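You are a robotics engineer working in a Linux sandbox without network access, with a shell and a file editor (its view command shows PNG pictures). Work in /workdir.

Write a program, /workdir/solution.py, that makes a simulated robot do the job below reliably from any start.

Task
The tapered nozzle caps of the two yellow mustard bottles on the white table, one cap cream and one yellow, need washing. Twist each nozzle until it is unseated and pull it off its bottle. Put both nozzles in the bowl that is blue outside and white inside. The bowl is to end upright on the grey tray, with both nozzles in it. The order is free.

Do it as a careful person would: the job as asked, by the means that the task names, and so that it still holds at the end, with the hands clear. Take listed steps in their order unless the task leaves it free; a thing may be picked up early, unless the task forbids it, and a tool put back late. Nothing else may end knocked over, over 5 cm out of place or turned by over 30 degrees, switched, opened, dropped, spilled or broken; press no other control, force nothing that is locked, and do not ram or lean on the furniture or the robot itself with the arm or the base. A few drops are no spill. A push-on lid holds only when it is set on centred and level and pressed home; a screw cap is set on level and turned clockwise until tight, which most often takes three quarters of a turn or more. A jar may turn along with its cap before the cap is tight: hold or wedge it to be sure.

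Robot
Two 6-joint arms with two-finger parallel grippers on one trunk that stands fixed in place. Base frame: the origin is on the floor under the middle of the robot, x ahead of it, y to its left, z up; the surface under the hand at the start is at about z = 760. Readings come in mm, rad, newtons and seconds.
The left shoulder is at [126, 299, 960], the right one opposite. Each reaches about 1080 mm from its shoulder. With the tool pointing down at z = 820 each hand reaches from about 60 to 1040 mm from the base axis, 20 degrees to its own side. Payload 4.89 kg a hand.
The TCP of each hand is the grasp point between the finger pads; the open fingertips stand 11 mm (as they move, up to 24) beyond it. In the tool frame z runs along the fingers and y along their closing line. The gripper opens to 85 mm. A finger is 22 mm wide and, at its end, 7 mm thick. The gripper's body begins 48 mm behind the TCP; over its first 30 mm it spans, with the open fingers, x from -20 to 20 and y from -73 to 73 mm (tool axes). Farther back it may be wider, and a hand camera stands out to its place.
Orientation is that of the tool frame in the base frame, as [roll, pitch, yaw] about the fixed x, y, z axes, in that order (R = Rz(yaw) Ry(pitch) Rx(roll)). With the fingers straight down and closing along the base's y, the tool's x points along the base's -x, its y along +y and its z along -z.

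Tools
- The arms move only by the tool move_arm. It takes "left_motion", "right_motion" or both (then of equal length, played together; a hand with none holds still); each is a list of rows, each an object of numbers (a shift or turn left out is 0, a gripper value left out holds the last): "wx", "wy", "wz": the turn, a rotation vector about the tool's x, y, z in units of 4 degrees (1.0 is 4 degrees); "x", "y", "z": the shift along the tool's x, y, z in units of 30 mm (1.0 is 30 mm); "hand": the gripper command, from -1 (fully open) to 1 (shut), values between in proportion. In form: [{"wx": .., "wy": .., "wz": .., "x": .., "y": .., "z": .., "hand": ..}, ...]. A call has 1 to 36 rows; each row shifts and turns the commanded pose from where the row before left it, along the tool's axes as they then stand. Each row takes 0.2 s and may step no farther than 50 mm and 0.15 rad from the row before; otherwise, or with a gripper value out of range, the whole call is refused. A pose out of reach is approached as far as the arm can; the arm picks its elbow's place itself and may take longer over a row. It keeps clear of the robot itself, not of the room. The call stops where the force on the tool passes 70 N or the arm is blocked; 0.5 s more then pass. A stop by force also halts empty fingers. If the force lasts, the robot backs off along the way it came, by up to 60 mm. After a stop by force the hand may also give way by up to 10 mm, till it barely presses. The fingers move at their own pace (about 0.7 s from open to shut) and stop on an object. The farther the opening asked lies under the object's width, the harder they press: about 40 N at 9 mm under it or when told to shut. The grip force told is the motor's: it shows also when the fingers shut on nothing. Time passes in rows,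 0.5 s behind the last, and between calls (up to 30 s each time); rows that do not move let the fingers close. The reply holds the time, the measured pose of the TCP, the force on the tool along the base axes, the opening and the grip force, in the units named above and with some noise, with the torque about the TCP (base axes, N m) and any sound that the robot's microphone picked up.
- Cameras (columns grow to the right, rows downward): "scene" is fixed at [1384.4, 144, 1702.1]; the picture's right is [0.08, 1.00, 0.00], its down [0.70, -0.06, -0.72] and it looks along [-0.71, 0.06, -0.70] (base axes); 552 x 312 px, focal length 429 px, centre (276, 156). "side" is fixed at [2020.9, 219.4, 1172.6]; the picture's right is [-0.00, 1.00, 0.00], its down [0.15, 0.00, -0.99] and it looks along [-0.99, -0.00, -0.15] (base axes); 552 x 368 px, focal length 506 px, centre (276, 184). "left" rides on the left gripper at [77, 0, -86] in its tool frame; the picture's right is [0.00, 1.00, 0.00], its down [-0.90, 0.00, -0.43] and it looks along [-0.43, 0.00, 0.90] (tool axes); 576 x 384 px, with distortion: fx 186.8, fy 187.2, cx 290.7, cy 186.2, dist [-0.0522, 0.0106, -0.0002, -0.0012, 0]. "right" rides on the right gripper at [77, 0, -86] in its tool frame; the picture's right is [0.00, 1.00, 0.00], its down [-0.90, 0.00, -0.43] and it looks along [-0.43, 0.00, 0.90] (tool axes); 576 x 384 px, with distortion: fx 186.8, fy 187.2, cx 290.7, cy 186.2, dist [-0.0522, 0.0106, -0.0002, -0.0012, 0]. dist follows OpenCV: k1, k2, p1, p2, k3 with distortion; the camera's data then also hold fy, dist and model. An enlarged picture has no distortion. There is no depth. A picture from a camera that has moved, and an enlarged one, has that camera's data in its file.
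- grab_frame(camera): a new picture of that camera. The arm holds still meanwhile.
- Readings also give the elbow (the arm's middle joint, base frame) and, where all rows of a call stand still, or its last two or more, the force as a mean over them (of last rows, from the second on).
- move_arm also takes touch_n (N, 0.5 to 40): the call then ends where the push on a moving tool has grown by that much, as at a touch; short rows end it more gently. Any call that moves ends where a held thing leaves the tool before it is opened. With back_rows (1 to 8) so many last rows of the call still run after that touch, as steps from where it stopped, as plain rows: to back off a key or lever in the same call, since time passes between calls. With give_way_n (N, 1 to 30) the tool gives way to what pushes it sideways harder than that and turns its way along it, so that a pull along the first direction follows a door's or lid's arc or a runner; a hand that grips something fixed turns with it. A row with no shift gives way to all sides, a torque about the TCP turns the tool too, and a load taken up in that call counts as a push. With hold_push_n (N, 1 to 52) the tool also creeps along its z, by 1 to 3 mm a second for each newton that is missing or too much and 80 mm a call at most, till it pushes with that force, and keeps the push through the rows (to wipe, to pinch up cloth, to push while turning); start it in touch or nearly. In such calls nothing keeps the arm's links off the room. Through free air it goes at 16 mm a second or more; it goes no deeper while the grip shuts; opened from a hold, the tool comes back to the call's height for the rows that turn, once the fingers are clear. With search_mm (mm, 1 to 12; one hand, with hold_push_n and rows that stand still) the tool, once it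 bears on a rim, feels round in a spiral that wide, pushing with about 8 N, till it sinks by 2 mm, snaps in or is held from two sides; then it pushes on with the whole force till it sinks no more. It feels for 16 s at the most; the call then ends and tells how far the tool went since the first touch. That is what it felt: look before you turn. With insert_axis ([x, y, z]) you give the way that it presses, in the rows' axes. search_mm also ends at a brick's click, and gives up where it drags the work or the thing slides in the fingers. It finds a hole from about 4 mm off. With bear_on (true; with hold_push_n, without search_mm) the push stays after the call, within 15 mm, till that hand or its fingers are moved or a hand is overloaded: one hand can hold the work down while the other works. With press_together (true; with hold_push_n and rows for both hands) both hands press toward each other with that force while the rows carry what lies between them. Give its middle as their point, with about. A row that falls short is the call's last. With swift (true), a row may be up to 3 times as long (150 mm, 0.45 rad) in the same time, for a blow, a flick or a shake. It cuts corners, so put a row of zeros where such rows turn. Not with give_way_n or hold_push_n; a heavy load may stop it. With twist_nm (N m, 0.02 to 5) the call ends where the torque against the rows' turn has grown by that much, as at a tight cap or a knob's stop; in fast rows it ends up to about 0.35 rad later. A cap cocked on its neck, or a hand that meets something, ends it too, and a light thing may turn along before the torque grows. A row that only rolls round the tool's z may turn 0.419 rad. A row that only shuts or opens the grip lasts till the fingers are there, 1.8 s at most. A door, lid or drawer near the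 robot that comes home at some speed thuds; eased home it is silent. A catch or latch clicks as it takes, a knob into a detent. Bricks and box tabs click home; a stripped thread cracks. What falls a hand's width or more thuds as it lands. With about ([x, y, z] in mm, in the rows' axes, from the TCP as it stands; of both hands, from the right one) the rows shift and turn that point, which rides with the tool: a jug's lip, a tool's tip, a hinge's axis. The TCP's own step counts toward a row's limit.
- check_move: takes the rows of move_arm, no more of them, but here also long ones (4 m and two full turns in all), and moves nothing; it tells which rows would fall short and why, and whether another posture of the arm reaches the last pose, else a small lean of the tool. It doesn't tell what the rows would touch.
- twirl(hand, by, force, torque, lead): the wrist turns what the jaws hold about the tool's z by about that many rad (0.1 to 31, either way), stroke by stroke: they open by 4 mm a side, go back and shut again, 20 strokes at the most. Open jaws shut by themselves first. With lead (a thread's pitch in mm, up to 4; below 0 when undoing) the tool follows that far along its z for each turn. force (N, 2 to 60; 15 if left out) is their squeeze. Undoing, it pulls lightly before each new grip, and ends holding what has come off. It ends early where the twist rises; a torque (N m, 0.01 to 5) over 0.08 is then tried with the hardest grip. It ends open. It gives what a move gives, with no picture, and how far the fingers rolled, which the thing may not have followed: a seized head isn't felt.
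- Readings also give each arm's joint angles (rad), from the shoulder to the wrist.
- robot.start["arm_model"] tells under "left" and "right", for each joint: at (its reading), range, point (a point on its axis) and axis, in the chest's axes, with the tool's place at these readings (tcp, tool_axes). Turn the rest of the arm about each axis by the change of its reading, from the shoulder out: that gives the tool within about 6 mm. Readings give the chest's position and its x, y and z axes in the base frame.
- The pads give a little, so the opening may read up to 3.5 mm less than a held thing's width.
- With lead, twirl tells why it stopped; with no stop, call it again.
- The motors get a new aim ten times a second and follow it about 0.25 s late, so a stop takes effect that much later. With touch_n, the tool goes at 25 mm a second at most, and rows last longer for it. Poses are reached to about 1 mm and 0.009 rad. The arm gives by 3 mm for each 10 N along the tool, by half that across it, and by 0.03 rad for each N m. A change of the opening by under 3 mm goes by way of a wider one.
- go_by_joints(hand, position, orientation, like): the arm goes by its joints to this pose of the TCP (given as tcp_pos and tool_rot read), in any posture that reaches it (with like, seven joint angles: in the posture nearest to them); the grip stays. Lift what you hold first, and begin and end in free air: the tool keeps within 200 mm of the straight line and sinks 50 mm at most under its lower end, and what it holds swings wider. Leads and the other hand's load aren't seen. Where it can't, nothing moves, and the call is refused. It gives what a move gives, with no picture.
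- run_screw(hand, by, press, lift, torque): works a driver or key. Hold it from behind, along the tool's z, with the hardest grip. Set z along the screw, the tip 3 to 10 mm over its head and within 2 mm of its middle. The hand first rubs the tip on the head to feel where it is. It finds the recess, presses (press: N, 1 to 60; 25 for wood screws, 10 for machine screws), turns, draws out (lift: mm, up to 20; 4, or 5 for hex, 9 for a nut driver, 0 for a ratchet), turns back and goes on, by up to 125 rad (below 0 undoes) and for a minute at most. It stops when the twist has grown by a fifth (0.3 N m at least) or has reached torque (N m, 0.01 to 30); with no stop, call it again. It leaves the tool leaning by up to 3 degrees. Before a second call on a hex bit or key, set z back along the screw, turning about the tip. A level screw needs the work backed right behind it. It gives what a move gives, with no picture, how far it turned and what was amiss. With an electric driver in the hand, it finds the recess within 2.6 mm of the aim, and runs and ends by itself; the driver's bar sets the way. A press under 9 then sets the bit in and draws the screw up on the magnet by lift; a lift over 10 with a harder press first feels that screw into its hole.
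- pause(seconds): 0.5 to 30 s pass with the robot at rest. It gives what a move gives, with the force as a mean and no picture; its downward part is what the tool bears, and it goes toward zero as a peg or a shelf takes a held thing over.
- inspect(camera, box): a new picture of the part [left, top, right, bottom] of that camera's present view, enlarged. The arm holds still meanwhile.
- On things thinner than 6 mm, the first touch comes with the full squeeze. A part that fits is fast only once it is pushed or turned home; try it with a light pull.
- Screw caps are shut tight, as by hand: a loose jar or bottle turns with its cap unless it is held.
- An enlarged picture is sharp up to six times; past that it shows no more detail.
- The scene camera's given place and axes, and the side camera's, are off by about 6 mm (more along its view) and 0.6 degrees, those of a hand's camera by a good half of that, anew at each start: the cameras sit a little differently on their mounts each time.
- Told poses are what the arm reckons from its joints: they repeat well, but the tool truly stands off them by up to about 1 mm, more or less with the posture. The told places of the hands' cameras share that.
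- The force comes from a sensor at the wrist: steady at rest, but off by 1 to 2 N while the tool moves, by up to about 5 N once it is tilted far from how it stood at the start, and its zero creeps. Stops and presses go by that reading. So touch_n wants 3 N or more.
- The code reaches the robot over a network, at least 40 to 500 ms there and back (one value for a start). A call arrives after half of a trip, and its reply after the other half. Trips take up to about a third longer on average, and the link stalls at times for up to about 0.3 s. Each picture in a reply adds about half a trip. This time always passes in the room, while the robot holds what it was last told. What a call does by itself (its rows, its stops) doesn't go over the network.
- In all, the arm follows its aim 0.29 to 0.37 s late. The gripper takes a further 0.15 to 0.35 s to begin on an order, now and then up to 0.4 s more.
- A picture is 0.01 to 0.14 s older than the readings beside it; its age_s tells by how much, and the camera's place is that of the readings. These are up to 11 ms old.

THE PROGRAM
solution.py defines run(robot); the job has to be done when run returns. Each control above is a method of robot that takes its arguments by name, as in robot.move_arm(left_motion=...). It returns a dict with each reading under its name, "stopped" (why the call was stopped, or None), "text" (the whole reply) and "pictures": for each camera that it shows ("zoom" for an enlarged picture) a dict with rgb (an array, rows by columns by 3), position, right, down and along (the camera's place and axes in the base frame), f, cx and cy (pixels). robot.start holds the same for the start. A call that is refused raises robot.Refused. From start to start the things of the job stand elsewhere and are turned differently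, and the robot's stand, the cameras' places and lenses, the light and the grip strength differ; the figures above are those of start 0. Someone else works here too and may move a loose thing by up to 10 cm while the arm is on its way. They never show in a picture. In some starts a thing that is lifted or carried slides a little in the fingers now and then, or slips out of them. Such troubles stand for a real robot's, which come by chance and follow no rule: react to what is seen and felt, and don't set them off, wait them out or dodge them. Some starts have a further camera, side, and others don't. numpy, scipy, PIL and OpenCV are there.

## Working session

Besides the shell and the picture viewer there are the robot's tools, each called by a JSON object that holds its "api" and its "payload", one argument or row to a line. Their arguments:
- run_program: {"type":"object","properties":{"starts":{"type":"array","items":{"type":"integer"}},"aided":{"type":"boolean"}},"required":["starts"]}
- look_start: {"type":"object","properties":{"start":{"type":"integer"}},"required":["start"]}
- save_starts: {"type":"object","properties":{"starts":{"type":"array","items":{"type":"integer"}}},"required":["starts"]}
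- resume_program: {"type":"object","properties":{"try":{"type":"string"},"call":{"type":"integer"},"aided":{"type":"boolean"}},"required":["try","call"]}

Start 0 reads:
clock: 0.0
left_tcp_pos: [399.4, 452.6, 1136.3]
left_tool_rot: [3.141, 0.0, -3.141]
left_force: [0.0, 0.0, 0.0]
left_torque: [0.0, 0.0, 0.0]
left_width: 85.2
left_grasp_force: 0.0
left_joint angles: [-0.499, -0.429, 0.0, 1.92, 1.489, 1.571, -0.499]
left_elbow: [-92.0, 329.0, 1345.8]
right_tcp_pos: [474.5, -6.3, 1114.7]
right_tool_rot: [3.141, 0.002, -3.141]
right_force: [0.0, 0.0, 0.0]
right_torque: [0.0, 0.0, 0.0]
right_width: 85.2
right_grasp_force: 0.0
right_joint angles: [0.553, 0.185, 0.0, 1.44, 1.627, 1.571, 0.553]
right_elbow: [123.1, -373.0, 1377.9]
chest position: [-0.0, -0.0, 960.1]
chest axes: [[1.0, 0.0, 0.0], [0.0, 1.0, 0.0], [0.0, 0.0, 1.0]]
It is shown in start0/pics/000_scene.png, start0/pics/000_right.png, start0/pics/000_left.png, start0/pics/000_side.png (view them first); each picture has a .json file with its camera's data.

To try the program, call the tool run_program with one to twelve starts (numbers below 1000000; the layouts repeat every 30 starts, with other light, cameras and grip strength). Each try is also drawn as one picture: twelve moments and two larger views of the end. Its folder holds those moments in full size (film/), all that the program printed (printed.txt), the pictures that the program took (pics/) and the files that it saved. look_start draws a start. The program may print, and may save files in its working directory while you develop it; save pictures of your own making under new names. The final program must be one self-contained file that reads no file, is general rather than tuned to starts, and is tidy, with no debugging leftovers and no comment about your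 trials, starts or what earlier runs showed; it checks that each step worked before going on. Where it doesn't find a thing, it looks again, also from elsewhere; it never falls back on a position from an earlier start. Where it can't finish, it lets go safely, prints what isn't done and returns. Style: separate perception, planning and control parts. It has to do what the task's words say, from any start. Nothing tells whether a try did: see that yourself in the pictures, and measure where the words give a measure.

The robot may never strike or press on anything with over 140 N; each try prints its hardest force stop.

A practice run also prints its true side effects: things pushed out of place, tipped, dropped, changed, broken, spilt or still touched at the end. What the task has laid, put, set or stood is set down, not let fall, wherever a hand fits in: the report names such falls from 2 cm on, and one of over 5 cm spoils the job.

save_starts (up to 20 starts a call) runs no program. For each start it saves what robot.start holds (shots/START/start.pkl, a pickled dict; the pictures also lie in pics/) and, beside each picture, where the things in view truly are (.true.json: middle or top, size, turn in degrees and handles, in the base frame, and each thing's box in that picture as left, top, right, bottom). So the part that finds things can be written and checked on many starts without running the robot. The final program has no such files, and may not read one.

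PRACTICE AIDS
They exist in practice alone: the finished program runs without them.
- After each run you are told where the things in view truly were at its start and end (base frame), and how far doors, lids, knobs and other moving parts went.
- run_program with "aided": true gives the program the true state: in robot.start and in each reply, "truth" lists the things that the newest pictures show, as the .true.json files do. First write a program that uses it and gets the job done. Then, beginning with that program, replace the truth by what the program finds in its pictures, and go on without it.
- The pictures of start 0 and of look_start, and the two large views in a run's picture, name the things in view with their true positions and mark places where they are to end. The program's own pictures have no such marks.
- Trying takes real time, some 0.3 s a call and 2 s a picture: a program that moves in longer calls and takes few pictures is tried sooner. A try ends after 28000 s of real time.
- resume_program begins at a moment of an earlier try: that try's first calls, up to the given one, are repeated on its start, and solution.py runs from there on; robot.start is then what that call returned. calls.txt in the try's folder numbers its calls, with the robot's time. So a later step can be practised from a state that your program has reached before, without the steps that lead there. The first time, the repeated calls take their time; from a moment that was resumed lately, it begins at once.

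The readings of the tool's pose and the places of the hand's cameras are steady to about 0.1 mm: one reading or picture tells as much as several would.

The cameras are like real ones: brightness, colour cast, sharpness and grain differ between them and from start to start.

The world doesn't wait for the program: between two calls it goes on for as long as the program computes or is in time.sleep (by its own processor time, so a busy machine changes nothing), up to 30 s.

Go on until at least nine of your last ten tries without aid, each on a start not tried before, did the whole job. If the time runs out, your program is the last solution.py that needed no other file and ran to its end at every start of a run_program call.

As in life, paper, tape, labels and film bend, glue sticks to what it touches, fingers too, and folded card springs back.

```bash
cd /workdir; ls -laR . | head -50; for f in start0/pics/*.json; do echo $f; cat $f; echo; done; nproc; free -g; python3 -c "import cv2, scipy, numpy, sys; print(cv2.__version__, scipy.__version__, numpy.__version__, sys.version)"
```

```text
.:
total 16
drwxr-xr-x  4 agent agent 4096 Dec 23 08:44 .
drwxr-xr-x 22 root  root  4096 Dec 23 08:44 ..
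drwxr-xr-x  2 agent agent 4096 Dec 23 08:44 pics
drwxr-xr-x  3 agent agent 4096 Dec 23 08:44 start0

./pics:
total 8
drwxr-xr-x 2 agent agent 4096 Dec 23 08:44 .
drwxr-xr-x 4 agent agent 4096 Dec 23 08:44 ..

./start0:
total 12
drwxr-xr-x 3 agent agent 4096 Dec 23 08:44 .
drwxr-xr-x 4 agent agent 4096 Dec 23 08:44 ..
drwxr-xr-x 2 agent agent 4096 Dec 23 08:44 pics

./start0/pics:
total 1212
drwxr-xr-x 2 agent agent   4096 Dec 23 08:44 .
drwxr-xr-x 3 agent agent   4096 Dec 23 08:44 ..
-rw-r--r-- 1 agent agent    271 Jan  1  1970 000_left.json
-rw-r--r-- 1 agent agent 335105 Jan  1  1970 000_left.png
-rw-r--r-- 1 agent agent    272 Jan  1  1970 000_right.json
-rw-r--r-- 1 agent agent 291763 Jan  1  1970 000_right.png
-rw-r--r-- 1 agent agent    196 Jan  1  1970 000_scene.json
-rw-r--r-- 1 agent agent 267638 Jan  1  1970 000_scene.png
-rw-r--r-- 1 agent agent    194 Jan  1  1970 000_side.json
-rw-r--r-- 1 agent agent 314789 Jan  1  1970 000_side.png
start0/pics/000_left.json
{"position": [323.3, 452.7, 1222.7], "right": [0.0003, 1.0, 0.0001], "down": [0.9032, -0.0004, 0.4292], "along": [0.4292, -0.0, -0.9032], "f": 186.8, "cx": 290.7, "cy": 186.2, "fy": 187.2, "dist": [-0.0522, 0.0106, -0.0002, -0.0012, 0], "model": "radial", "age_s": 0.073}
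start0/pics/000_right.json
{"position": [397.5, -6.1, 1200.8], "right": [0.0012, 1.0, 0.0006], "down": [0.9024, -0.0013, 0.4308], "along": [0.4308, 0.0001, -0.9024], "f": 186.8, "cx": 290.7, "cy": 186.2, "fy": 187.2, "dist": [-0.0522, 0.0106, -0.0002, -0.0012, 0], "model": "radial", "age_s": 0.078}
start0/pics/000_scene.json
{"position": [1384.4, 144.0, 1702.1], "right": [0.0823, 0.9966, 0.0], "down": [0.6956, -0.0574, -0.7162], "along": [-0.7137, 0.0589, -0.6979], "f": 428.6, "cx": 276.0, "cy": 156.0, "age_s": 0.072}
start0/pics/000_side.json
{"position": [2020.9, 219.4, 1172.6], "right": [-0.0005, 1.0, 0.0], "down": [0.1474, 0.0001, -0.9891], "along": [-0.9891, -0.0005, -0.1474], "f": 505.5, "cx": 276.0, "cy": 184.0, "age_s": 0.088}
2
               total        used        free      shared  buff/cache   available
Mem:               3           0           3           0           0           3
Swap:              0           0           0
4.12.0 1.16.1 2.3.5 3.13.15 (main, Aug  5 2026, 12:25:43) [GCC 15.3.0]
```

View /workdir/start0/pics/000_scene.png

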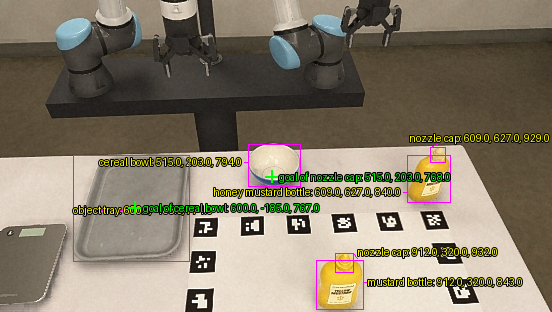

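View /workdir/start0/pics/000_right.png

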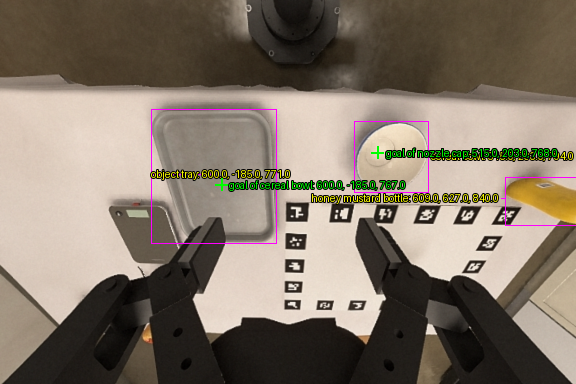

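View /workdir/start0/pics/000_left.png

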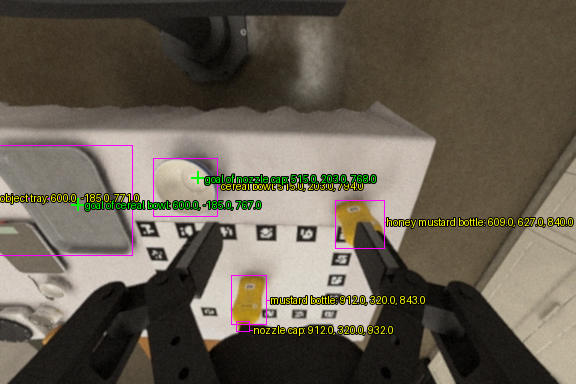

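View /workdir/start0/pics/000_side.png

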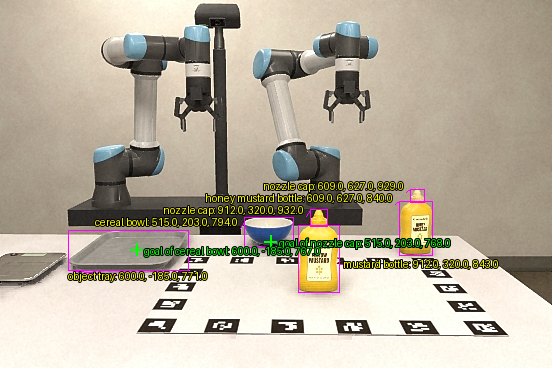

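{"api": "save_starts", "payload": {
  "starts": [0,1,2,3,4,5,6,7,8,9,10,11,12,13,14,15,16,17,18,19]
}}

```text
shots/0: start.pkl, pics/000_scene.true.json, pics/000_right.true.json, pics/000_left.true.json, pics/000_side.true.json
shots/1: start.pkl, pics/000_scene.true.json, pics/000_right.true.json, pics/000_left.true.json, pics/000_side.true.json
shots/2: start.pkl, pics/000_scene.true.json, pics/000_right.true.json, pics/000_left.true.json, pics/000_side.true.json
shots/3: start.pkl, pics/000_scene.true.json, pics/000_right.true.json, pics/000_left.true.json, pics/000_side.true.json
shots/4: start.pkl, pics/000_scene.true.json, pics/000_right.true.json, pics/000_left.true.json, pics/000_side.true.json
shots/5: start.pkl, pics/000_scene.true.json, pics/000_right.true.json, pics/000_left.true.json, pics/000_side.true.json
shots/6: start.pkl, pics/000_scene.true.json, pics/000_right.true.json, pics/000_left.true.json, pics/000_side.true.json
shots/7: start.pkl, pics/000_scene.true.json, pics/000_right.true.json, pics/000_left.true.json, pics/000_side.true.json
shots/8: start.pkl, pics/000_scene.true.json, pics/000_right.true.json, pics/000_left.true.json, pics/000_side.true.json
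shots/9: start.pkl, pics/000_scene.true.json, pics/000_right.true.json, pics/000_left.true.json, pics/000_side.true.json
shots/10: start.pkl, pics/000_scene.true.json, pics/000_right.true.json, pics/000_left.true.json, pics/000_side.true.json
shots/11: start.pkl, pics/000_scene.true.json, pics/000_right.true.json, pics/000_left.true.json, pics/000_side.true.json
shots/12: start.pkl, pics/000_scene.true.json, pics/000_right.true.json, pics/000_left.true.json, pics/000_side.true.json
shots/13: start.pkl, pics/000_scene.true.json, pics/000_right.true.json, pics/000_left.true.json, pics/000_side.true.json
shots/14: start.pkl, pics/000_scene.true.json, pics/000_right.true.json, pics/000_left.true.json, pics/000_side.true.json
shots/15: start.pkl, pics/000_scene.true.json, pics/000_right.true.json, pics/000_left.true.json, pics/000_side.true.json
shots/16: start.pkl, pics/000_scene.true.json, pics/000_right.true.json, pics/000_left.true.json, pics/000_side.true.json
shots/17: start.pkl, pics/000_scene.true.json, pics/000_right.true.json, pics/000_left.true.json, pics/000_side.true.json
shots/18: start.pkl, pics/000_scene.true.json, pics/000_right.true.json, pics/000_left.true.json, pics/000_side.true.json
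shots/19: start.pkl, pics/000_scene.true.json, pics/000_right.true.json, pics/000_left.true.json, pics/000_side.true.json
```

```bash
cd /workdir; ls -R shots/0; cat shots/0/pics/000_scene.true.json; echo; cat shots/0/pics/000_side.true.json; python3 -c "
import pickle, pprint
d=pickle.load(open('shots/0/start.pkl','rb'))
for k,v in d.items():
    if k=='pictures':
        for c,p in v.items(): print(c,{a:(b if a!='rgb' else b.shape) for a,b in p.items()})
    else:
        print(k, end=': '); pprint.pprint(v, width=200)
"
```

```text
shots/0:
pics
start.pkl

shots/0/pics:
000_left.json
000_left.png
000_left.true.json
000_right.json
000_right.png
000_right.true.json
000_scene.json
000_scene.png
000_scene.true.json
000_side.json
000_side.png
000_side.true.json
{"time_s": 0.0, "things": [{"name": "honey mustard bottle", "centre": [609.0, 627.0, 840.0], "size": [91.0, 55.0, 160.0], "yaw": 102.0, "tilt": 0, "foot_top_z": [760.0, 920.0], "box": [407, 155, 450, 202]}, {"name": "nozzle cap", "centre": [609.0, 627.0, 929.0], "size": [37.0, 37.0, 34.0], "yaw": 102.0, "tilt": 0, "foot_top_z": [911.0, 946.0], "box": [430, 147, 445, 162]}, {"name": "bowl", "top": [515.0, 203.0, 768.0], "size": [54.0, 54.0], "yaw": -94.0}, {"name": "mustard bottle", "centre": [912.0, 320.0, 843.0], "size": [91.0, 55.0, 160.0], "yaw": 90.0, "tilt": 0, "foot_top_z": [763.0, 923.0], "box": [316, 260, 363, 309]}, {"name": "nozzle cap", "centre": [912.0, 320.0, 932.0], "size": [37.0, 37.0, 34.0], "yaw": 90.0, "tilt": 0, "foot_top_z": [914.0, 949.0], "box": [335, 253, 353, 272]}, {"name": "cereal bowl", "centre": [515.0, 203.0, 794.0], "size": [150.0, 148.0, 68.0], "yaw": -94.0, "tilt": 0, "foot_top_z": [760.0, 828.0], "box": [248, 144, 300, 186]}, {"name": "object tray", "centre": [600.0, -185.0, 771.0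], "size": [360.0, 270.0, 22.0], "yaw": 0.0, "tilt": 0, "foot_top_z": [760.0, 782.0], "box": [73, 155, 189, 261]}]}
{"time_s": 0.0, "things": [{"name": "honey mustard bottle", "centre": [609.0, 627.0, 840.0], "size": [91.0, 55.0, 160.0], "yaw": 102.0, "tilt": 0, "foot_top_z": [760.0, 920.0], "box": [399, 201, 432, 255]}, {"name": "nozzle cap", "centre": [609.0, 627.0, 929.0], "size": [37.0, 37.0, 34.0], "yaw": 102.0, "tilt": 0, "foot_top_z": [911.0, 946.0], "box": [410, 189, 424, 202]}, {"name": "bowl", "top": [515.0, 203.0, 768.0], "size": [54.0, 54.0], "yaw": -94.0}, {"name": "mustard bottle", "centre": [912.0, 320.0, 843.0], "size": [91.0, 55.0, 160.0], "yaw": 90.0, "tilt": 0, "foot_top_z": [763.0, 923.0], "box": [298, 225, 339, 292]}, {"name": "nozzle cap", "centre": [912.0, 320.0, 932.0], "size": [37.0, 37.0, 34.0], "yaw": 90.0, "tilt": 0, "foot_top_z": [914.0, 949.0], "box": [310, 209, 327, 226]}, {"name": "cereal bowl", "centre": [515.0, 203.0, 794.0], "size": [150.0, 148.0, 68.0], "yaw": -94.0, "tilt": 0, "foot_top_z": [760.0, 828.0], "box": [244, 217, 293, 247]}, {"name": "object tray", "centre": [600.0, -185.0, 771.0], "size": [360.0, 270.0, 22.0], "yaw": 0.0, "tilt": 0, "foot_top_z": [760.0, 782.0], "box": [68, 230, 188, 270]}]}stopped: None
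text: ('clock: 0.0\n'
 'left_tcp_pos: [399.4, 452.6, 1136.3]\n'
 'left_tool_rot: [3.141, 0.0, -3.141]\n'
 'left_force: [0.0, 0.0, 0.0]\n'
 'left_torque: [0.0, 0.0, 0.0]\n'
 'left_width: 85.2\n'
 'left_grasp_force: 0.0\n'
 'left_joint angles: [-0.499, -0.429, 0.0, 1.92, 1.489, 1.571, -0.499]\n'
 'left_elbow: [-92.0, 329.0, 1345.8]\n'
 'right_tcp_pos: [474.5, -6.3, 1114.7]\n'
 'right_tool_rot: [3.141, 0.002, -3.141]\n'
 'right_force: [0.0, 0.0, 0.0]\n'
 'right_torque: [0.0, 0.0, 0.0]\n'
 'right_width: 85.2\n'
 'right_grasp_force: 0.0\n'
 'right_joint angles: [0.553, 0.185, 0.0, 1.44, 1.627, 1.571, 0.553]\n'
 'right_elbow: [123.1, -373.0, 1377.9]\n'
 'chest position: [-0.0, -0.0, 960.1]\n'
 'chest axes: [[1.0, 0.0, 0.0], [0.0, 1.0, 0.0], [0.0, 0.0, 1.0]]')
clock: 0.0
left_tcp_pos: [399.4, 452.6, 1136.3]
left_tool_rot: [3.141, 0.0, -3.141]
left_force: [0.0, 0.0, 0.0]
left_torque: [0.0, 0.0, 0.0]
left_width: 85.2
left_grasp_force: 0.0
left_joint angles: [-0.499, -0.429, 0.0, 1.92, 1.489, 1.571, -0.499]
left_elbow: [-92.0, 329.0, 1345.8]
right_tcp_pos: [474.5, -6.3, 1114.7]
right_tool_rot: [3.141, 0.002, -3.141]
right_force: [0.0, 0.0, 0.0]
right_torque: [0.0, 0.0, 0.0]
right_width: 85.2
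right_grasp_force: 0.0
right_joint angles: [0.553, 0.185, 0.0, 1.44, 1.627, 1.571, 0.553]
right_elbow: [123.1, -373.0, 1377.9]
chest position: [-0.0, -0.0, 960.1]
chest axes: [[1.0, 0.0, 0.0], [0.0, 1.0, 0.0], [0.0, 0.0, 1.0]]
scene {'position': array([1384.4,  144. , 1702.1]), 'right': array([0.0823, 0.9966, 0.    ]), 'down': array([ 0.6956, -0.0574, -0.7162]), 'along': array([-0.7137,  0.0589, -0.6979]), 'f': 428.6, 'cx': 276.0, 'cy': 156.0, 'age_s': 0.072, 'rgb': (312, 552, 3)}
right {'position': array([ 397.5,   -6.1, 1200.8]), 'right': array([1.2e-03, 1.0e+00, 6.0e-04]), 'down': array([ 0.9024, -0.0013,  0.4308]), 'along': array([ 4.308e-01,  1.000e-04, -9.024e-01]), 'f': 186.8, 'cx': 290.7, 'cy': 186.2, 'fy': 187.2, 'dist': array([-0.0522,  0.0106, -0.0002, -0.0012,  0.    ]), 'model': 'radial', 'age_s': 0.078, 'rgb': (384, 576, 3)}
left {'position': array([ 323.3,  452.7, 1222.7]), 'right': array([3.e-04, 1.e+00, 1.e-04]), 'down': array([ 9.032e-01, -4.000e-04,  4.292e-01]), 'along': array([ 0.4292, -0.    , -0.9032]), 'f': 186.8, 'cx': 290.7, 'cy': 186.2, 'fy': 187.2, 'dist': array([-0.0522,  0.0106, -0.0002, -0.0012,  0.    ]), 'model': 'radial', 'age_s': 0.073, 'rgb': (384, 576, 3)}
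side {'position': array([2020.9,  219.4, 1172.6]), 'right': array([-5.e-04,  1.e+00,  0.e+00]), 'down': array([ 1.474e-01,  1.000e-04, -9.891e-01]), 'along': array([-9.891e-01, -5.000e-04, -1.474e-01]), 'f': 505.5, 'cx': 276.0, 'cy': 184.0, 'age_s': 0.088, 'rgb': (368, 552, 3)}
arm_model: {'left': {'at': [-0.49951, -0.43005, 0.0, 1.91934, 1.48946, 1.57115, -0.49882],
          'axis': [[0.0, 0.0, -1.0], [-0.4789, 0.8778, 0.0], [0.0, 0.0, 0.0], [-0.4789, 0.8778, 0.0], [0.4789, -0.8778, 0.0], [0.8778, 0.479, 0.0001], [0.0, -0.0003, 1.0]],
          'point': [[60.0, 420.0, 0.0], [126.1, 298.9, 0.0], [126.1, 298.9, 0.0], [-92.2, 329.0, 386.3], [250.8, 516.1, 418.2], [311.6, 404.6, 418.2], [399.4, 452.6, 318.2]],
          'range': [[-2.96706, 2.96706], [-1.65806, 1.95477], [0.0, 0.0], [0.03491, 2.86234], [-1.15192, 4.76475], [-2.96706, 2.96706], [-3.05433, 3.05433]],
          'slides': [False, False, False, False, False, False, False],
          'tcp': [399.4, 452.6, 176.2],
          'tool_axes': [[-1.0, -0.0006, 0.0], [-0.0006, 1.0, 0.0003], [0.0, 0.0003, -1.0]]},
 'right': {'at': [0.55362, 0.18553, 0.0, 1.43937, 1.62665, 1.57097, 0.55379],
           'axis': [[0.0, 0.0, 1.0], [-0.5258, 0.8506, 0.0], [0.0, 0.0, 0.0], [-0.5258, 0.8506, 0.0], [0.5258, -0.8506, 0.0], [-0.8506, -0.5258, -0.0017], [0.0015, 0.0007, -1.0]],
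           'point': [[60.0, -420.0, 0.0], [-12.6, -302.6, 0.0], [-12.6, -302.6, 0.0], [123.0, -372.8, 417.7], [456.0, -167.0, 396.5], [389.2, -59.0, 396.5], [474.4, -6.3, 296.7]],
           'range': [[-2.96706, 2.96706], [-1.65806, 1.95477], [0.0, 0.0], [0.03491, 2.86234], [-1.15192, 4.76475], [-2.96706, 2.96706], [-3.05433, 3.05433]],
           'slides': [False, False, False, False, False, False, False],
           'tcp': [474.6, -6.2, 154.6],
           'tool_axes': [[-1.0, 0.0002, -0.0015], [0.0002, 1.0, 0.0007], [0.0015, 0.0007, -1.0]]}}
```

{"api": "save_starts", "payload": {
  "starts": [20,21,22,23,24,25,26,27,28,29,30,31,32,33,34,35,36,37,38,39]
}}

```text
shots/20: start.pkl, pics/000_scene.true.json, pics/000_right.true.json, pics/000_left.true.json, pics/000_side.true.json
shots/21: start.pkl, pics/000_scene.true.json, pics/000_right.true.json, pics/000_left.true.json, pics/000_side.true.json
shots/22: start.pkl, pics/000_scene.true.json, pics/000_right.true.json, pics/000_left.true.json, pics/000_side.true.json
shots/23: start.pkl, pics/000_scene.true.json, pics/000_right.true.json, pics/000_left.true.json, pics/000_side.true.json
shots/24: start.pkl, pics/000_scene.true.json, pics/000_right.true.json, pics/000_left.true.json, pics/000_side.true.json
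shots/25: start.pkl, pics/000_scene.true.json, pics/000_right.true.json, pics/000_left.true.json, pics/000_side.true.json
shots/26: start.pkl, pics/000_scene.true.json, pics/000_right.true.json, pics/000_left.true.json, pics/000_side.true.json
shots/27: start.pkl, pics/000_scene.true.json, pics/000_right.true.json, pics/000_left.true.json, pics/000_side.true.json
shots/28: start.pkl, pics/000_scene.true.json, pics/000_right.true.json, pics/000_left.true.json, pics/000_side.true.json
shots/29: start.pkl, pics/000_scene.true.json, pics/000_right.true.json, pics/000_left.true.json, pics/000_side.true.json
shots/30: start.pkl, pics/000_scene.true.json, pics/000_right.true.json, pics/000_left.true.json, pics/000_side.true.json
shots/31: start.pkl, pics/000_scene.true.json, pics/000_right.true.json, pics/000_left.true.json, pics/000_side.true.json
shots/32: start.pkl, pics/000_scene.true.json, pics/000_right.true.json, pics/000_left.true.json, pics/000_side.true.json
shots/33: start.pkl, pics/000_scene.true.json, pics/000_right.true.json, pics/000_left.true.json, pics/000_side.true.json
shots/34: start.pkl, pics/000_scene.true.json, pics/000_right.true.json, pics/000_left.true.json, pics/000_side.true.json
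shots/35: start.pkl, pics/000_scene.true.json, pics/000_right.true.json, pics/000_left.true.json, pics/000_side.true.json
shots/36: start.pkl, pics/000_scene.true.json, pics/000_right.true.json, pics/000_left.true.json, pics/000_side.true.json
shots/37: start.pkl, pics/000_scene.true.json, pics/000_right.true.json, pics/000_left.true.json, pics/000_side.true.json
shots/38: start.pkl, pics/000_scene.true.json, pics/000_right.true.json, pics/000_left.true.json, pics/000_side.true.json
shots/39: start.pkl, pics/000_scene.true.json, pics/000_right.true.json, pics/000_left.true.json, pics/000_side.true.json
```

```bash
cd /workdir; mkdir -p dev; cat > dev/summ.py <<'E'
import pickle, json, glob, os, numpy as np
from PIL import Image, ImageDraw
S=sorted(int(s) for s in os.listdir('shots'))
for s in S:
    d=pickle.load(open(f'shots/{s}/start.pkl','rb'))
    th={}
    for f in glob.glob(f'shots/{s}/pics/*.true.json'):
        for t in json.load(open(f))['things']:
            if 'centre' in t: th[(t['name'],tuple(t['centre']))]=t
    print(s, list(d['pictures']), 'L',d['left_tcp_pos'],'R',d['right_tcp_pos'], d['chest position'], d['pictures']['scene']['position'], d['pictures']['scene']['f'])
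    for k,t in sorted(th.items()):
        if t['name']!='nozzle cap': print('    ',t['name'],t['centre'],t['size'],t['yaw'],t['foot_top_z'])
E
python3 dev/summ.py
```

```text
0 ['scene', 'right', 'left', 'side'] L [399.4, 452.6, 1136.3] R [474.5, -6.3, 1114.7] [-0.0, -0.0, 960.1] [1384.4  144.  1702.1] 428.6
     cereal bowl [515.0, 203.0, 794.0] [150.0, 148.0, 68.0] -94.0 [760.0, 828.0]
     honey mustard bottle [609.0, 627.0, 840.0] [91.0, 55.0, 160.0] 102.0 [760.0, 920.0]
     mustard bottle [912.0, 320.0, 843.0] [91.0, 55.0, 160.0] 90.0 [763.0, 923.0]
     object tray [600.0, -185.0, 771.0] [360.0, 270.0, 22.0] 0.0 [760.0, 782.0]
1 ['scene', 'right', 'left', 'side'] L [555.2, 436.8, 1153.9] R [470.7, -55.6, 1144.7] [-0.1, -0.2, 960.0] [1470.7 -123.8 1873.2] 428.6
     cereal bowl [457.0, 61.0, 794.0] [150.0, 148.0, 68.0] -174.0 [760.0, 828.0]
     honey mustard bottle [473.0, 309.0, 840.0] [91.0, 55.0, 160.0] 23.0 [760.0, 920.0]
     mustard bottle [838.0, 246.0, 843.0] [91.0, 55.0, 160.0] 90.0 [763.0, 923.0]
     object tray [526.0, -260.0, 771.0] [360.0, 270.0, 22.0] 0.0 [760.0, 782.0]
2 ['scene', 'right', 'left', 'side'] L [443.2, 487.9, 1153.8] R [473.2, -30.5, 1163.8] [0.0, 0.1, 960.0] [ 737.2  850.7 1679.8] 302.8
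     cereal bowl [516.0, 149.0, 794.0] [150.0, 148.0, 68.0] -93.0 [760.0, 828.0]
     honey mustard bottle [591.0, 546.0, 840.0] [91.0, 55.0, 160.0] 58.0 [760.0, 920.0]
     mustard bottle [912.0, 260.0, 843.0] [91.0, 55.0, 160.0] 90.0 [763.0, 923.0]
     object tray [499.0, -346.0, 771.0] [360.0, 270.0, 22.0] 90.0 [760.0, 782.0]
3 ['scene', 'right', 'left', 'side'] L [425.7, 436.4, 1172.3] R [471.8, -53.0, 1117.4] [0.1, 0.0, 959.9] [1353.  -119.9 1633.9] 398.4
     cereal bowl [526.0, 180.0, 794.0] [150.0, 148.0, 68.0] 54.0 [760.0, 828.0]
     honey mustard bottle [659.0, 361.0, 840.0] [91.0, 55.0, 160.0] 77.0 [760.0, 920.0]
     mustard bottle [962.0, 330.0, 843.0] [91.0, 55.0, 160.0] 90.0 [763.0, 923.0]
     object tray [643.0, -183.0, 771.0] [360.0, 270.0, 22.0] -178.0 [760.0, 782.0]
4 ['scene', 'right', 'left', 'side'] L [407.9, 465.7, 1066.5] R [381.1, 70.2, 1172.0] [-0.0, -0.1, 960.0] [ 881.6  812.5 1707.5] 325.7
     cereal bowl [436.0, 391.0, 794.0] [150.0, 148.0, 68.0] -52.0 [760.0, 828.0]
     honey mustard bottle [404.0, 675.0, 840.0] [91.0, 55.0, 160.0] 116.0 [760.0, 920.0]
     mustard bottle [862.0, 442.0, 843.0] [91.0, 55.0, 160.0] 90.0 [763.0, 923.0]
     object tray [550.0, -63.0, 771.0] [360.0, 270.0, 22.0] 0.0 [760.0, 782.0]
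5 ['scene', 'right', 'left', 'side'] L [527.1, 574.9, 1106.0] R [560.1, -12.5, 1086.6] [0.1, -0.1, 960.1] [1337.3  372.8 1684. ] 428.6
     cereal bowl [530.0, -7.0, 794.0] [150.0, 148.0, 68.0] 80.0 [760.0, 828.0]
     honey mustard bottle [585.0, 573.0, 840.0] [91.0, 55.0, 160.0] 178.0 [760.0, 920.0]
     mustard bottle [912.0, 229.0, 843.0] [91.0, 55.0, 160.0] 90.0 [763.0, 923.0]
     object tray [600.0, -276.0, 771.0] [360.0, 270.0, 22.0] 0.0 [760.0, 782.0]
6 ['scene', 'right', 'left', 'side'] L [599.3, 518.6, 1087.9] R [473.7, 23.0, 1154.8] [0.0, -0.1, 960.1] [1313.4 -326.1 1540.3] 400.6
     cereal bowl [483.0, 176.0, 794.0] [150.0, 148.0, 68.0] -116.0 [760.0, 828.0]
     honey mustard bottle [525.0, 444.0, 840.0] [91.0, 55.0, 160.0] -8.0 [760.0, 920.0]
     mustard bottle [912.0, 241.0, 843.0] [91.0, 55.0, 160.0] 90.0 [763.0, 923.0]
     object tray [600.0, -264.0, 771.0] [360.0, 270.0, 22.0] 0.0 [760.0, 782.0]
7 ['scene', 'right', 'left', 'side'] L [466.2, 441.9, 1165.2] R [468.1, -77.4, 1131.5] [-0.1, -0.1, 960.1] [ 894.6  910.4 1859.5] 428.6
     cereal bowl [503.0, 48.0, 794.0] [150.0, 148.0, 68.0] -76.0 [760.0, 828.0]
     honey mustard bottle [471.0, 363.0, 840.0] [91.0, 55.0, 160.0] 23.0 [760.0, 920.0]
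     mustard bottle [843.0, 196.0, 843.0] [91.0, 55.0, 160.0] 90.0 [763.0, 923.0]
     object tray [532.0, -310.0, 771.0] [360.0, 270.0, 22.0] 0.0 [760.0, 782.0]
8 ['scene', 'right', 'left', 'side'] L [518.8, 408.6, 1109.8] R [467.2, -83.3, 1164.8] [0.1, 0.1, 960.0] [ 901.8  845.  1574.6] 374.5
     cereal bowl [545.0, 28.0, 794.0] [150.0, 148.0, 68.0] -24.0 [760.0, 828.0]
     honey mustard bottle [504.0, 535.0, 840.0] [91.0, 55.0, 160.0] 74.0 [760.0, 920.0]
     mustard bottle [927.0, 196.0, 843.0] [91.0, 55.0, 160.0] 90.0 [763.0, 923.0]
     object tray [615.0, -310.0, 771.0] [360.0, 270.0, 22.0] 0.0 [760.0, 782.0]
9 ['scene', 'right', 'left', 'side'] L [155.9, 797.5, 1170.6] R [472.8, 32.8, 1154.0] [-0.1, 0.1, 960.0] [1147.  1052.1 1521.7] 428.6
     cereal bowl [480.0, 430.0, 794.0] [150.0, 148.0, 68.0] 91.0 [760.0, 828.0]
     honey mustard bottle [534.0, 797.0, 840.0] [91.0, 55.0, 160.0] -150.0 [760.0, 920.0]
     mustard bottle [912.0, 432.0, 843.0] [91.0, 55.0, 160.0] 90.0 [763.0, 923.0]
     object tray [600.0, -73.0, 771.0] [360.0, 270.0, 22.0] 0.0 [760.0, 782.0]
10 ['scene', 'right', 'left', 'side'] L [457.0, 454.0, 1102.9] R [473.6, 25.0, 1113.2] [0.0, 0.1, 959.9] [1063.7  860.9 1561.1] 394.1
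     cereal bowl [559.0, 143.0, 794.0] [150.0, 148.0, 68.0] -65.0 [760.0, 828.0]
     honey mustard bottle [541.0, 608.0, 840.0] [91.0, 55.0, 160.0] 112.0 [760.0, 920.0]
     mustard bottle [912.0, 388.0, 843.0] [91.0, 55.0, 160.0] 90.0 [763.0, 923.0]
     object tray [600.0, -118.0, 771.0] [360.0, 270.0, 22.0] 0.0 [760.0, 782.0]
11 ['scene', 'right', 'left', 'side'] L [378.9, 524.4, 1110.6] R [474.0, 17.7, 1135.2] [0.1, -0.1, 960.1] [1274.2  270.4 1681.1] 361.8
     cereal bowl [578.0, 366.0, 794.0] [150.0, 148.0, 68.0] -117.0 [760.0, 828.0]
     honey mustard bottle [487.0, 559.0, 840.0] [91.0, 55.0, 160.0] 19.0 [760.0, 920.0]
     mustard bottle [912.0, 358.0, 843.0] [91.0, 55.0, 160.0] 90.0 [763.0, 923.0]
     object tray [555.0, -150.0, 771.0] [360.0, 270.0, 22.0] 1.0 [760.0, 782.0]
12 ['scene', 'right', 'left', 'side'] L [434.2, 515.0, 1165.4] R [557.0, 67.0, 1082.0] [0.1, -0.0, 959.9] [1180.2 -482.  1969.1] 428.6
     cereal bowl [517.0, 411.0, 794.0] [150.0, 148.0, 68.0] -161.0 [760.0, 828.0]
     honey mustard bottle [520.0, 671.0, 840.0] [91.0, 55.0, 160.0] -100.0 [760.0, 920.0]
     mustard bottle [962.0, 406.0, 843.0] [91.0, 55.0, 160.0] 90.0 [763.0, 923.0]
     object tray [650.0, -100.0, 771.0] [360.0, 270.0, 22.0] 0.0 [760.0, 782.0]
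13 ['scene', 'right', 'left', 'side'] L [467.1, 502.9, 1141.0] R [558.5, 48.4, 1091.5] [0.1, -0.2, 960.1] [1011.8 -262.1 1715.8] 343.2
     cereal bowl [513.0, 201.0, 794.0] [150.0, 148.0, 68.0] -160.0 [760.0, 828.0]
     honey mustard bottle [472.0, 463.0, 840.0] [91.0, 55.0, 160.0] -144.0 [760.0, 920.0]
     mustard bottle [912.0, 336.0, 843.0] [91.0, 55.0, 160.0] 90.0 [763.0, 923.0]
     object tray [600.0, -169.0, 771.0] [360.0, 270.0, 22.0] 0.0 [760.0, 782.0]
14 ['scene', 'right', 'left', 'side'] L [422.5, 545.5, 1166.6] R [473.2, 37.7, 1126.1] [0.0, 0.0, 960.0] [1261.3  120.  1717.9] 374.8
     cereal bowl [637.0, 364.0, 794.0] [150.0, 148.0, 68.0] -62.0 [760.0, 828.0]
     honey mustard bottle [580.0, 541.0, 840.0] [91.0, 55.0, 160.0] -51.0 [760.0, 920.0]
     mustard bottle [962.0, 395.0, 843.0] [91.0, 55.0, 160.0] 90.0 [763.0, 923.0]
     object tray [650.0, -110.0, 771.0] [360.0, 270.0, 22.0] 0.0 [760.0, 782.0]
15 ['scene', 'right', 'left', 'side'] L [668.5, 414.5, 1080.3] R [471.2, -56.2, 1166.7] [0.0, 0.1, 960.0] [1394.6   35.6 1458.3] 428.6
     cereal bowl [450.0, 80.0, 794.0] [150.0, 148.0, 68.0] 91.0 [760.0, 828.0]
     honey mustard bottle [457.0, 349.0, 840.0] [91.0, 55.0, 160.0] -86.0 [760.0, 920.0]
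     mustard bottle [862.0, 134.0, 843.0] [91.0, 55.0, 160.0] 90.0 [763.0, 923.0]
     object tray [550.0, -372.0, 771.0] [360.0, 270.0, 22.0] 0.0 [760.0, 782.0]
16 ['scene', 'right', 'left', 'side'] L [549.0, 447.6, 1085.4] R [555.7, -72.2, 1096.9] [0.1, -0.0, 960.0] [1160.9   20.7 1693.3] 372.5
     cereal bowl [497.0, 139.0, 794.0] [150.0, 148.0, 68.0] -63.0 [760.0, 828.0]
     honey mustard bottle [491.0, 360.0, 840.0] [91.0, 55.0, 160.0] -143.0 [760.0, 920.0]
     mustard bottle [862.0, 296.0, 843.0] [91.0, 55.0, 160.0] 90.0 [763.0, 923.0]
     object tray [550.0, -210.0, 771.0] [360.0, 270.0, 22.0] 0.0 [760.0, 782.0]
17 ['scene', 'right', 'left', 'side'] L [464.6, 523.1, 1160.9] R [559.6, -26.6, 1085.4] [0.1, 0.1, 959.8] [ 728.9  953.8 1643.1] 317.3
     cereal bowl [480.0, 77.0, 794.0] [150.0, 148.0, 68.0] -81.0 [760.0, 828.0]
     honey mustard bottle [506.0, 651.0, 840.0] [91.0, 55.0, 160.0] 147.0 [760.0, 920.0]
     mustard bottle [912.0, 302.0, 843.0] [91.0, 55.0, 160.0] 90.0 [763.0, 923.0]
     object tray [600.0, -204.0, 771.0] [360.0, 270.0, 22.0] 0.0 [760.0, 782.0]
18 ['scene', 'right', 'left', 'side'] L [523.3, 495.4, 1149.6] R [473.0, 22.1, 1109.3] [0.1, 0.1, 960.0] [ 911.2 1040.4 1870.1] 428.6
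     cereal bowl [467.0, 76.0, 794.0] [150.0, 148.0, 68.0] -82.0 [760.0, 828.0]
     honey mustard bottle [484.0, 524.0, 840.0] [91.0, 55.0, 160.0] -80.0 [760.0, 920.0]
     mustard bottle [862.0, 291.0, 843.0] [91.0, 55.0, 160.0] 90.0 [763.0, 923.0]
     object tray [550.0, -215.0, 771.0] [360.0, 270.0, 22.0] 0.0 [760.0, 782.0]
19 ['scene', 'right', 'left', 'side'] L [175.1, 815.5, 1106.5] R [381.4, 70.1, 1125.0] [0.0, 0.1, 960.1] [1180.2   64.5 1902.2] 361.4
     cereal bowl [487.0, 215.0, 794.0] [150.0, 148.0, 68.0] -63.0 [760.0, 828.0]
     honey mustard bottle [530.0, 712.0, 840.0] [91.0, 55.0, 160.0] 33.0 [760.0, 920.0]
     mustard bottle [912.0, 340.0, 843.0] [91.0, 55.0, 160.0] 90.0 [763.0, 923.0]
     object tray [600.0, -166.0, 771.0] [360.0, 270.0, 22.0] 0.0 [760.0, 782.0]
20 ['scene', 'right', 'left', 'side'] L [557.0, 486.0, 1145.5] R [472.8, -38.5, 1166.4] [-0.0, 0.1, 959.9] [1451.3   21.7 1540.7] 428.6
     cereal bowl [589.0, 206.0, 794.0] [150.0, 148.0, 68.0] 74.0 [760.0, 828.0]
     honey mustard bottle [495.0, 569.0, 840.0] [91.0, 55.0, 160.0] -106.0 [760.0, 920.0]
     mustard bottle [912.0, 229.0, 843.0] [91.0, 55.0, 160.0] 90.0 [763.0, 923.0]
     object tray [600.0, -277.0, 771.0] [360.0, 270.0, 22.0] 0.0 [760.0, 782.0]
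21 ['scene', 'right', 'left', 'side'] L [495.2, 411.7, 1139.4] R [559.4, 12.2, 1066.9] [-0.1, -0.0, 959.9] [1305.8  470.3 1491.6] 428.6
     cereal bowl [451.0, 189.0, 794.0] [150.0, 148.0, 68.0] 64.0 [760.0, 828.0]
     honey mustard bottle [483.0, 478.0, 840.0] [91.0, 55.0, 160.0] 47.0 [760.0, 920.0]
     marker board [808.0, 189.0, 761.0] [483.0, 683.0, 3.0] -2.0 [760.0, 763.0]
     mustard bottle [815.0, 196.0, 843.0] [91.0, 55.0, 160.0] 90.0 [763.0, 923.0]
     object tray [504.0, -310.0, 771.0] [360.0, 270.0, 22.0] 0.0 [760.0, 782.0]
22 ['scene', 'right', 'left', 'side'] L [643.4, 382.0, 1070.8] R [615.9, -175.1, 1071.3] [0.0, 0.2, 959.9] [ 919.4  715.7 1487.8] 428.6
     cereal bowl [609.0, -47.0, 794.0] [150.0, 148.0, 68.0] -168.0 [760.0, 828.0]
     honey mustard bottle [587.0, 132.0, 840.0] [91.0, 55.0, 160.0] -125.0 [760.0, 920.0]
     mustard bottle [962.0, 127.0, 843.0] [91.0, 55.0, 160.0] 90.0 [763.0, 923.0]
     object tray [650.0, -379.0, 771.0] [360.0, 270.0, 22.0] 0.0 [760.0, 782.0]
23 ['scene', 'right', 'left', 'side'] L [416.3, 493.4, 1165.9] R [472.3, 37.2, 1096.8] [0.2, 0.0, 959.9] [1306.3  -42.3 1620.5] 412.5
     cereal bowl [469.0, 251.0, 794.0] [150.0, 148.0, 68.0] 120.0 [760.0, 828.0]
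     honey mustard bottle [553.0, 543.0, 840.0] [91.0, 55.0, 160.0] -48.0 [760.0, 920.0]
     mustard bottle [912.0, 392.0, 843.0] [91.0, 55.0, 160.0] 90.0 [763.0, 923.0]
     object tray [600.0, -113.0, 771.0] [360.0, 270.0, 22.0] 0.0 [760.0, 782.0]
24 ['scene', 'right', 'left', 'side'] L [537.6, 493.2, 1078.8] R [546.1, -125.7, 1109.9] [-0.0, -0.1, 959.9] [ 823.8  886.  1427.1] 428.6
     cereal bowl [497.0, 8.0, 794.0] [150.0, 148.0, 68.0] -100.0 [760.0, 828.0]
     honey mustard bottle [558.0, 323.0, 840.0] [91.0, 55.0, 160.0] 29.0 [760.0, 920.0]
     mustard bottle [912.0, 271.0, 843.0] [91.0, 55.0, 160.0] 90.0 [763.0, 923.0]
     object tray [600.0, -235.0, 771.0] [360.0, 270.0, 22.0] 0.0 [760.0, 782.0]
25 ['scene', 'right', 'left', 'side'] L [580.8, 429.3, 1158.3] R [546.1, -129.8, 1135.9] [-0.1, -0.0, 959.9] [1044.1 -635.7 1602.6] 373.5
     cereal bowl [548.0, 61.0, 794.0] [150.0, 148.0, 68.0] 176.0 [760.0, 828.0]
     honey mustard bottle [539.0, 320.0, 840.0] [91.0, 55.0, 160.0] -9.0 [760.0, 920.0]
     mustard bottle [912.0, 162.0, 843.0] [91.0, 55.0, 160.0] 90.0 [763.0, 923.0]
     object tray [600.0, -343.0, 771.0] [360.0, 270.0, 22.0] 0.0 [760.0, 782.0]
26 ['scene', 'right', 'left', 'side'] L [455.0, 494.6, 1150.2] R [471.0, 54.0, 1141.6] [0.1, 0.1, 960.0] [ 981.   947.9 1569.7] 416.4
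     cereal bowl [584.0, 139.0, 794.0] [150.0, 148.0, 68.0] -107.0 [760.0, 828.0]
     honey mustard bottle [483.0, 688.0, 840.0] [91.0, 55.0, 160.0] -164.0 [760.0, 920.0]
     mustard bottle [912.0, 382.0, 843.0] [91.0, 55.0, 160.0] 90.0 [763.0, 923.0]
     object tray [600.0, -124.0, 771.0] [360.0, 270.0, 22.0] 0.0 [760.0, 782.0]
27 ['scene', 'right', 'left', 'side'] L [363.3, 427.2, 1150.9] R [382.6, 65.1, 1143.8] [-0.2, 0.1, 960.1] [1367.   465.5 1649.5] 416.1
     cereal bowl [495.0, 308.0, 794.0] [150.0, 148.0, 68.0] -64.0 [760.0, 828.0]
     honey mustard bottle [494.0, 697.0, 840.0] [91.0, 55.0, 160.0] -168.0 [760.0, 920.0]
     mustard bottle [912.0, 376.0, 843.0] [91.0, 55.0, 160.0] 90.0 [763.0, 923.0]
     object tray [543.0, -128.0, 771.0] [360.0, 270.0, 22.0] -3.0 [760.0, 782.0]
28 ['scene', 'right', 'left', 'side'] L [442.2, 464.2, 1073.9] R [473.8, -23.5, 1142.0] [0.1, 0.0, 960.0] [ 928.8 1010.8 1924.3] 428.6
     cereal bowl [486.0, 227.0, 794.0] [150.0, 148.0, 68.0] 127.0 [760.0, 828.0]
     honey mustard bottle [495.0, 546.0, 840.0] [91.0, 55.0, 160.0] 88.0 [760.0, 920.0]
     mustard bottle [912.0, 233.0, 843.0] [91.0, 55.0, 160.0] 90.0 [763.0, 923.0]
     object tray [600.0, -272.0, 771.0] [360.0, 270.0, 22.0] 0.0 [760.0, 782.0]
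29 ['scene', 'right', 'left', 'side'] L [403.0, 449.7, 1070.7] R [380.4, 73.1, 1111.1] [0.2, 0.0, 960.0] [ 925.1 1159.9 1802.1] 428.6
     cereal bowl [528.0, 356.0, 794.0] [150.0, 148.0, 68.0] 160.0 [760.0, 828.0]
     honey mustard bottle [542.0, 574.0, 840.0] [91.0, 55.0, 160.0] -148.0 [760.0, 920.0]
     mustard bottle [962.0, 393.0, 843.0] [91.0, 55.0, 160.0] 90.0 [763.0, 923.0]
     object tray [650.0, -113.0, 771.0] [360.0, 270.0, 22.0] 0.0 [760.0, 782.0]
30 ['scene', 'right', 'left', 'side'] L [321.8, 458.7, 1170.8] R [560.3, -16.5, 1064.9] [0.0, -0.0, 960.0] [1006.2  804.9 1686. ] 387.3
     cereal bowl [515.0, 203.0, 794.0] [150.0, 148.0, 68.0] -94.0 [760.0, 828.0]
     honey mustard bottle [609.0, 627.0, 840.0] [91.0, 55.0, 160.0] 102.0 [760.0, 920.0]
     mustard bottle [912.0, 320.0, 843.0] [91.0, 55.0, 160.0] 90.0 [763.0, 923.0]
     object tray [600.0, -185.0, 771.0] [360.0, 270.0, 22.0] 0.0 [760.0, 782.0]
31 ['scene', 'right', 'left', 'side'] L [616.4, 434.3, 1108.1] R [558.5, -45.3, 1074.2] [0.1, 0.0, 959.9] [1269.9  258.4 1535.9] 387.0
     cereal bowl [457.0, 61.0, 794.0] [150.0, 148.0, 68.0] -174.0 [760.0, 828.0]
     honey mustard bottle [473.0, 309.0, 840.0] [91.0, 55.0, 160.0] 23.0 [760.0, 920.0]
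     mustard bottle [838.0, 246.0, 843.0] [91.0, 55.0, 160.0] 90.0 [763.0, 923.0]
     object tray [526.0, -260.0, 771.0] [360.0, 270.0, 22.0] 0.0 [760.0, 782.0]
32 ['scene', 'right', 'left', 'side'] L [399.3, 463.3, 1103.8] R [474.1, 12.1, 1120.6] [-0.1, -0.1, 960.0] [ 545.9  696.  1835.1] 293.2
     cereal bowl [516.0, 149.0, 794.0] [150.0, 148.0, 68.0] -93.0 [760.0, 828.0]
     honey mustard bottle [591.0, 546.0, 840.0] [91.0, 55.0, 160.0] 58.0 [760.0, 920.0]
     mustard bottle [912.0, 260.0, 843.0] [91.0, 55.0, 160.0] 90.0 [763.0, 923.0]
     object tray [499.0, -346.0, 771.0] [360.0, 270.0, 22.0] 90.0 [760.0, 782.0]
33 ['scene', 'right', 'left', 'side'] L [559.5, 457.5, 1114.5] R [473.2, -32.9, 1167.8] [-0.0, -0.1, 959.8] [1291.   253.2 1674.9] 354.7
     cereal bowl [526.0, 180.0, 794.0] [150.0, 148.0, 68.0] 54.0 [760.0, 828.0]
     honey mustard bottle [659.0, 361.0, 840.0] [91.0, 55.0, 160.0] 77.0 [760.0, 920.0]
     mustard bottle [962.0, 330.0, 843.0] [91.0, 55.0, 160.0] 90.0 [763.0, 923.0]
     object tray [643.0, -183.0, 771.0] [360.0, 270.0, 22.0] -178.0 [760.0, 782.0]
34 ['scene', 'right', 'left', 'side'] L [155.6, 796.7, 1063.2] R [384.8, 51.5, 1086.8] [-0.0, -0.1, 960.1] [ 645.9 1045.  1731.8] 400.3
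     cereal bowl [436.0, 391.0, 794.0] [150.0, 148.0, 68.0] -52.0 [760.0, 828.0]
     honey mustard bottle [404.0, 675.0, 840.0] [91.0, 55.0, 160.0] 116.0 [760.0, 920.0]
     mustard bottle [862.0, 442.0, 843.0] [91.0, 55.0, 160.0] 90.0 [763.0, 923.0]
     object tray [550.0, -63.0, 771.0] [360.0, 270.0, 22.0] 0.0 [760.0, 782.0]
35 ['scene', 'right', 'left', 'side'] L [461.3, 432.1, 1127.4] R [474.0, -22.0, 1104.8] [-0.1, -0.0, 959.9] [ 759.7 -545.4 1773.6] 273.0
     cereal bowl [530.0, -7.0, 794.0] [150.0, 148.0, 68.0] 80.0 [760.0, 828.0]
     honey mustard bottle [585.0, 573.0, 840.0] [91.0, 55.0, 160.0] 178.0 [760.0, 920.0]
     mustard bottle [912.0, 229.0, 843.0] [91.0, 55.0, 160.0] 90.0 [763.0, 923.0]
     object tray [600.0, -276.0, 771.0] [360.0, 270.0, 22.0] 0.0 [760.0, 782.0]
36 ['scene', 'right', 'left', 'side'] L [479.1, 501.9, 1112.9] R [472.8, -35.6, 1110.9] [-0.1, -0.1, 960.1] [ 927.5 -604.6 1619.5] 331.2
     cereal bowl [483.0, 176.0, 794.0] [150.0, 148.0, 68.0] -116.0 [760.0, 828.0]
     honey mustard bottle [525.0, 444.0, 840.0] [91.0, 55.0, 160.0] -8.0 [760.0, 920.0]
     mustard bottle [912.0, 241.0, 843.0] [91.0, 55.0, 160.0] 90.0 [763.0, 923.0]
     object tray [600.0, -264.0, 771.0] [360.0, 270.0, 22.0] 0.0 [760.0, 782.0]
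37 ['scene', 'right', 'left', 'side'] L [437.1, 405.2, 1096.4] R [560.1, -25.2, 1079.7] [-0.0, 0.0, 959.7] [1166.3 -510.2 2010.7] 428.6
     cereal bowl [503.0, 48.0, 794.0] [150.0, 148.0, 68.0] -76.0 [760.0, 828.0]
     honey mustard bottle [471.0, 363.0, 840.0] [91.0, 55.0, 160.0] 23.0 [760.0, 920.0]
     mustard bottle [843.0, 196.0, 843.0] [91.0, 55.0, 160.0] 90.0 [763.0, 923.0]
     object tray [532.0, -310.0, 771.0] [360.0, 270.0, 22.0] 0.0 [760.0, 782.0]
38 ['scene', 'right', 'left', 'side'] L [569.6, 450.8, 1150.5] R [472.1, -50.0, 1135.2] [-0.1, 0.1, 960.1] [ 903.7 -525.3 1751.3] 300.5
     cereal bowl [545.0, 28.0, 794.0] [150.0, 148.0, 68.0] -24.0 [760.0, 828.0]
     honey mustard bottle [504.0, 535.0, 840.0] [91.0, 55.0, 160.0] 74.0 [760.0, 920.0]
     mustard bottle [927.0, 196.0, 843.0] [91.0, 55.0, 160.0] 90.0 [763.0, 923.0]
     object tray [615.0, -310.0, 771.0] [360.0, 270.0, 22.0] 0.0 [760.0, 782.0]
39 ['scene', 'right', 'left', 'side'] L [141.9, 787.5, 1135.9] R [560.5, 3.8, 1081.9] [0.1, 0.2, 960.0] [1161.8 -144.8 1741.1] 330.3
     cereal bowl [480.0, 430.0, 794.0] [150.0, 148.0, 68.0] 91.0 [760.0, 828.0]
     honey mustard bottle [534.0, 797.0, 840.0] [91.0, 55.0, 160.0] -150.0 [760.0, 920.0]
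     mustard bottle [912.0, 432.0, 843.0] [91.0, 55.0, 160.0] 90.0 [763.0, 923.0]
     object tray [600.0, -73.0, 771.0] [360.0, 270.0, 22.0] 0.0 [760.0, 782.0]
```

```bash
cd /workdir; cat > dev/mont.py <<'E'
import sys, pickle
from PIL import Image, ImageDraw
cam=sys.argv[1]; S=[int(a) for a in sys.argv[3:]]; out=sys.argv[2]
ims=[Image.fromarray(pickle.load(open(f'shots/{s}/start.pkl','rb'))['pictures'][cam]['rgb']) for s in S]
w,h=ims[0].size; n=3
M=Image.new('RGB',(w*n,h*((len(S)+n-1)//n)))
for i,(s,im) in enumerate(zip(S,ims)):
    ImageDraw.Draw(im).text((4,4),str(s),fill=(255,0,0))
    M.paste(im,((i%n)*w,(i//n)*h))
M.save(out)
E
python3 dev/mont.py scene dev/m1.png 0 1 2 3 4 5 6 7 8 9 10 11; python3 dev/mont.py scene dev/m2.png 12 13 14 15 16 17 18 19 20 21 22 23;  python3 dev/mont.py scene dev/m3.png 24 25 26 27 28 29 32 34 35 36 37 38
```

```text
(no output)
```

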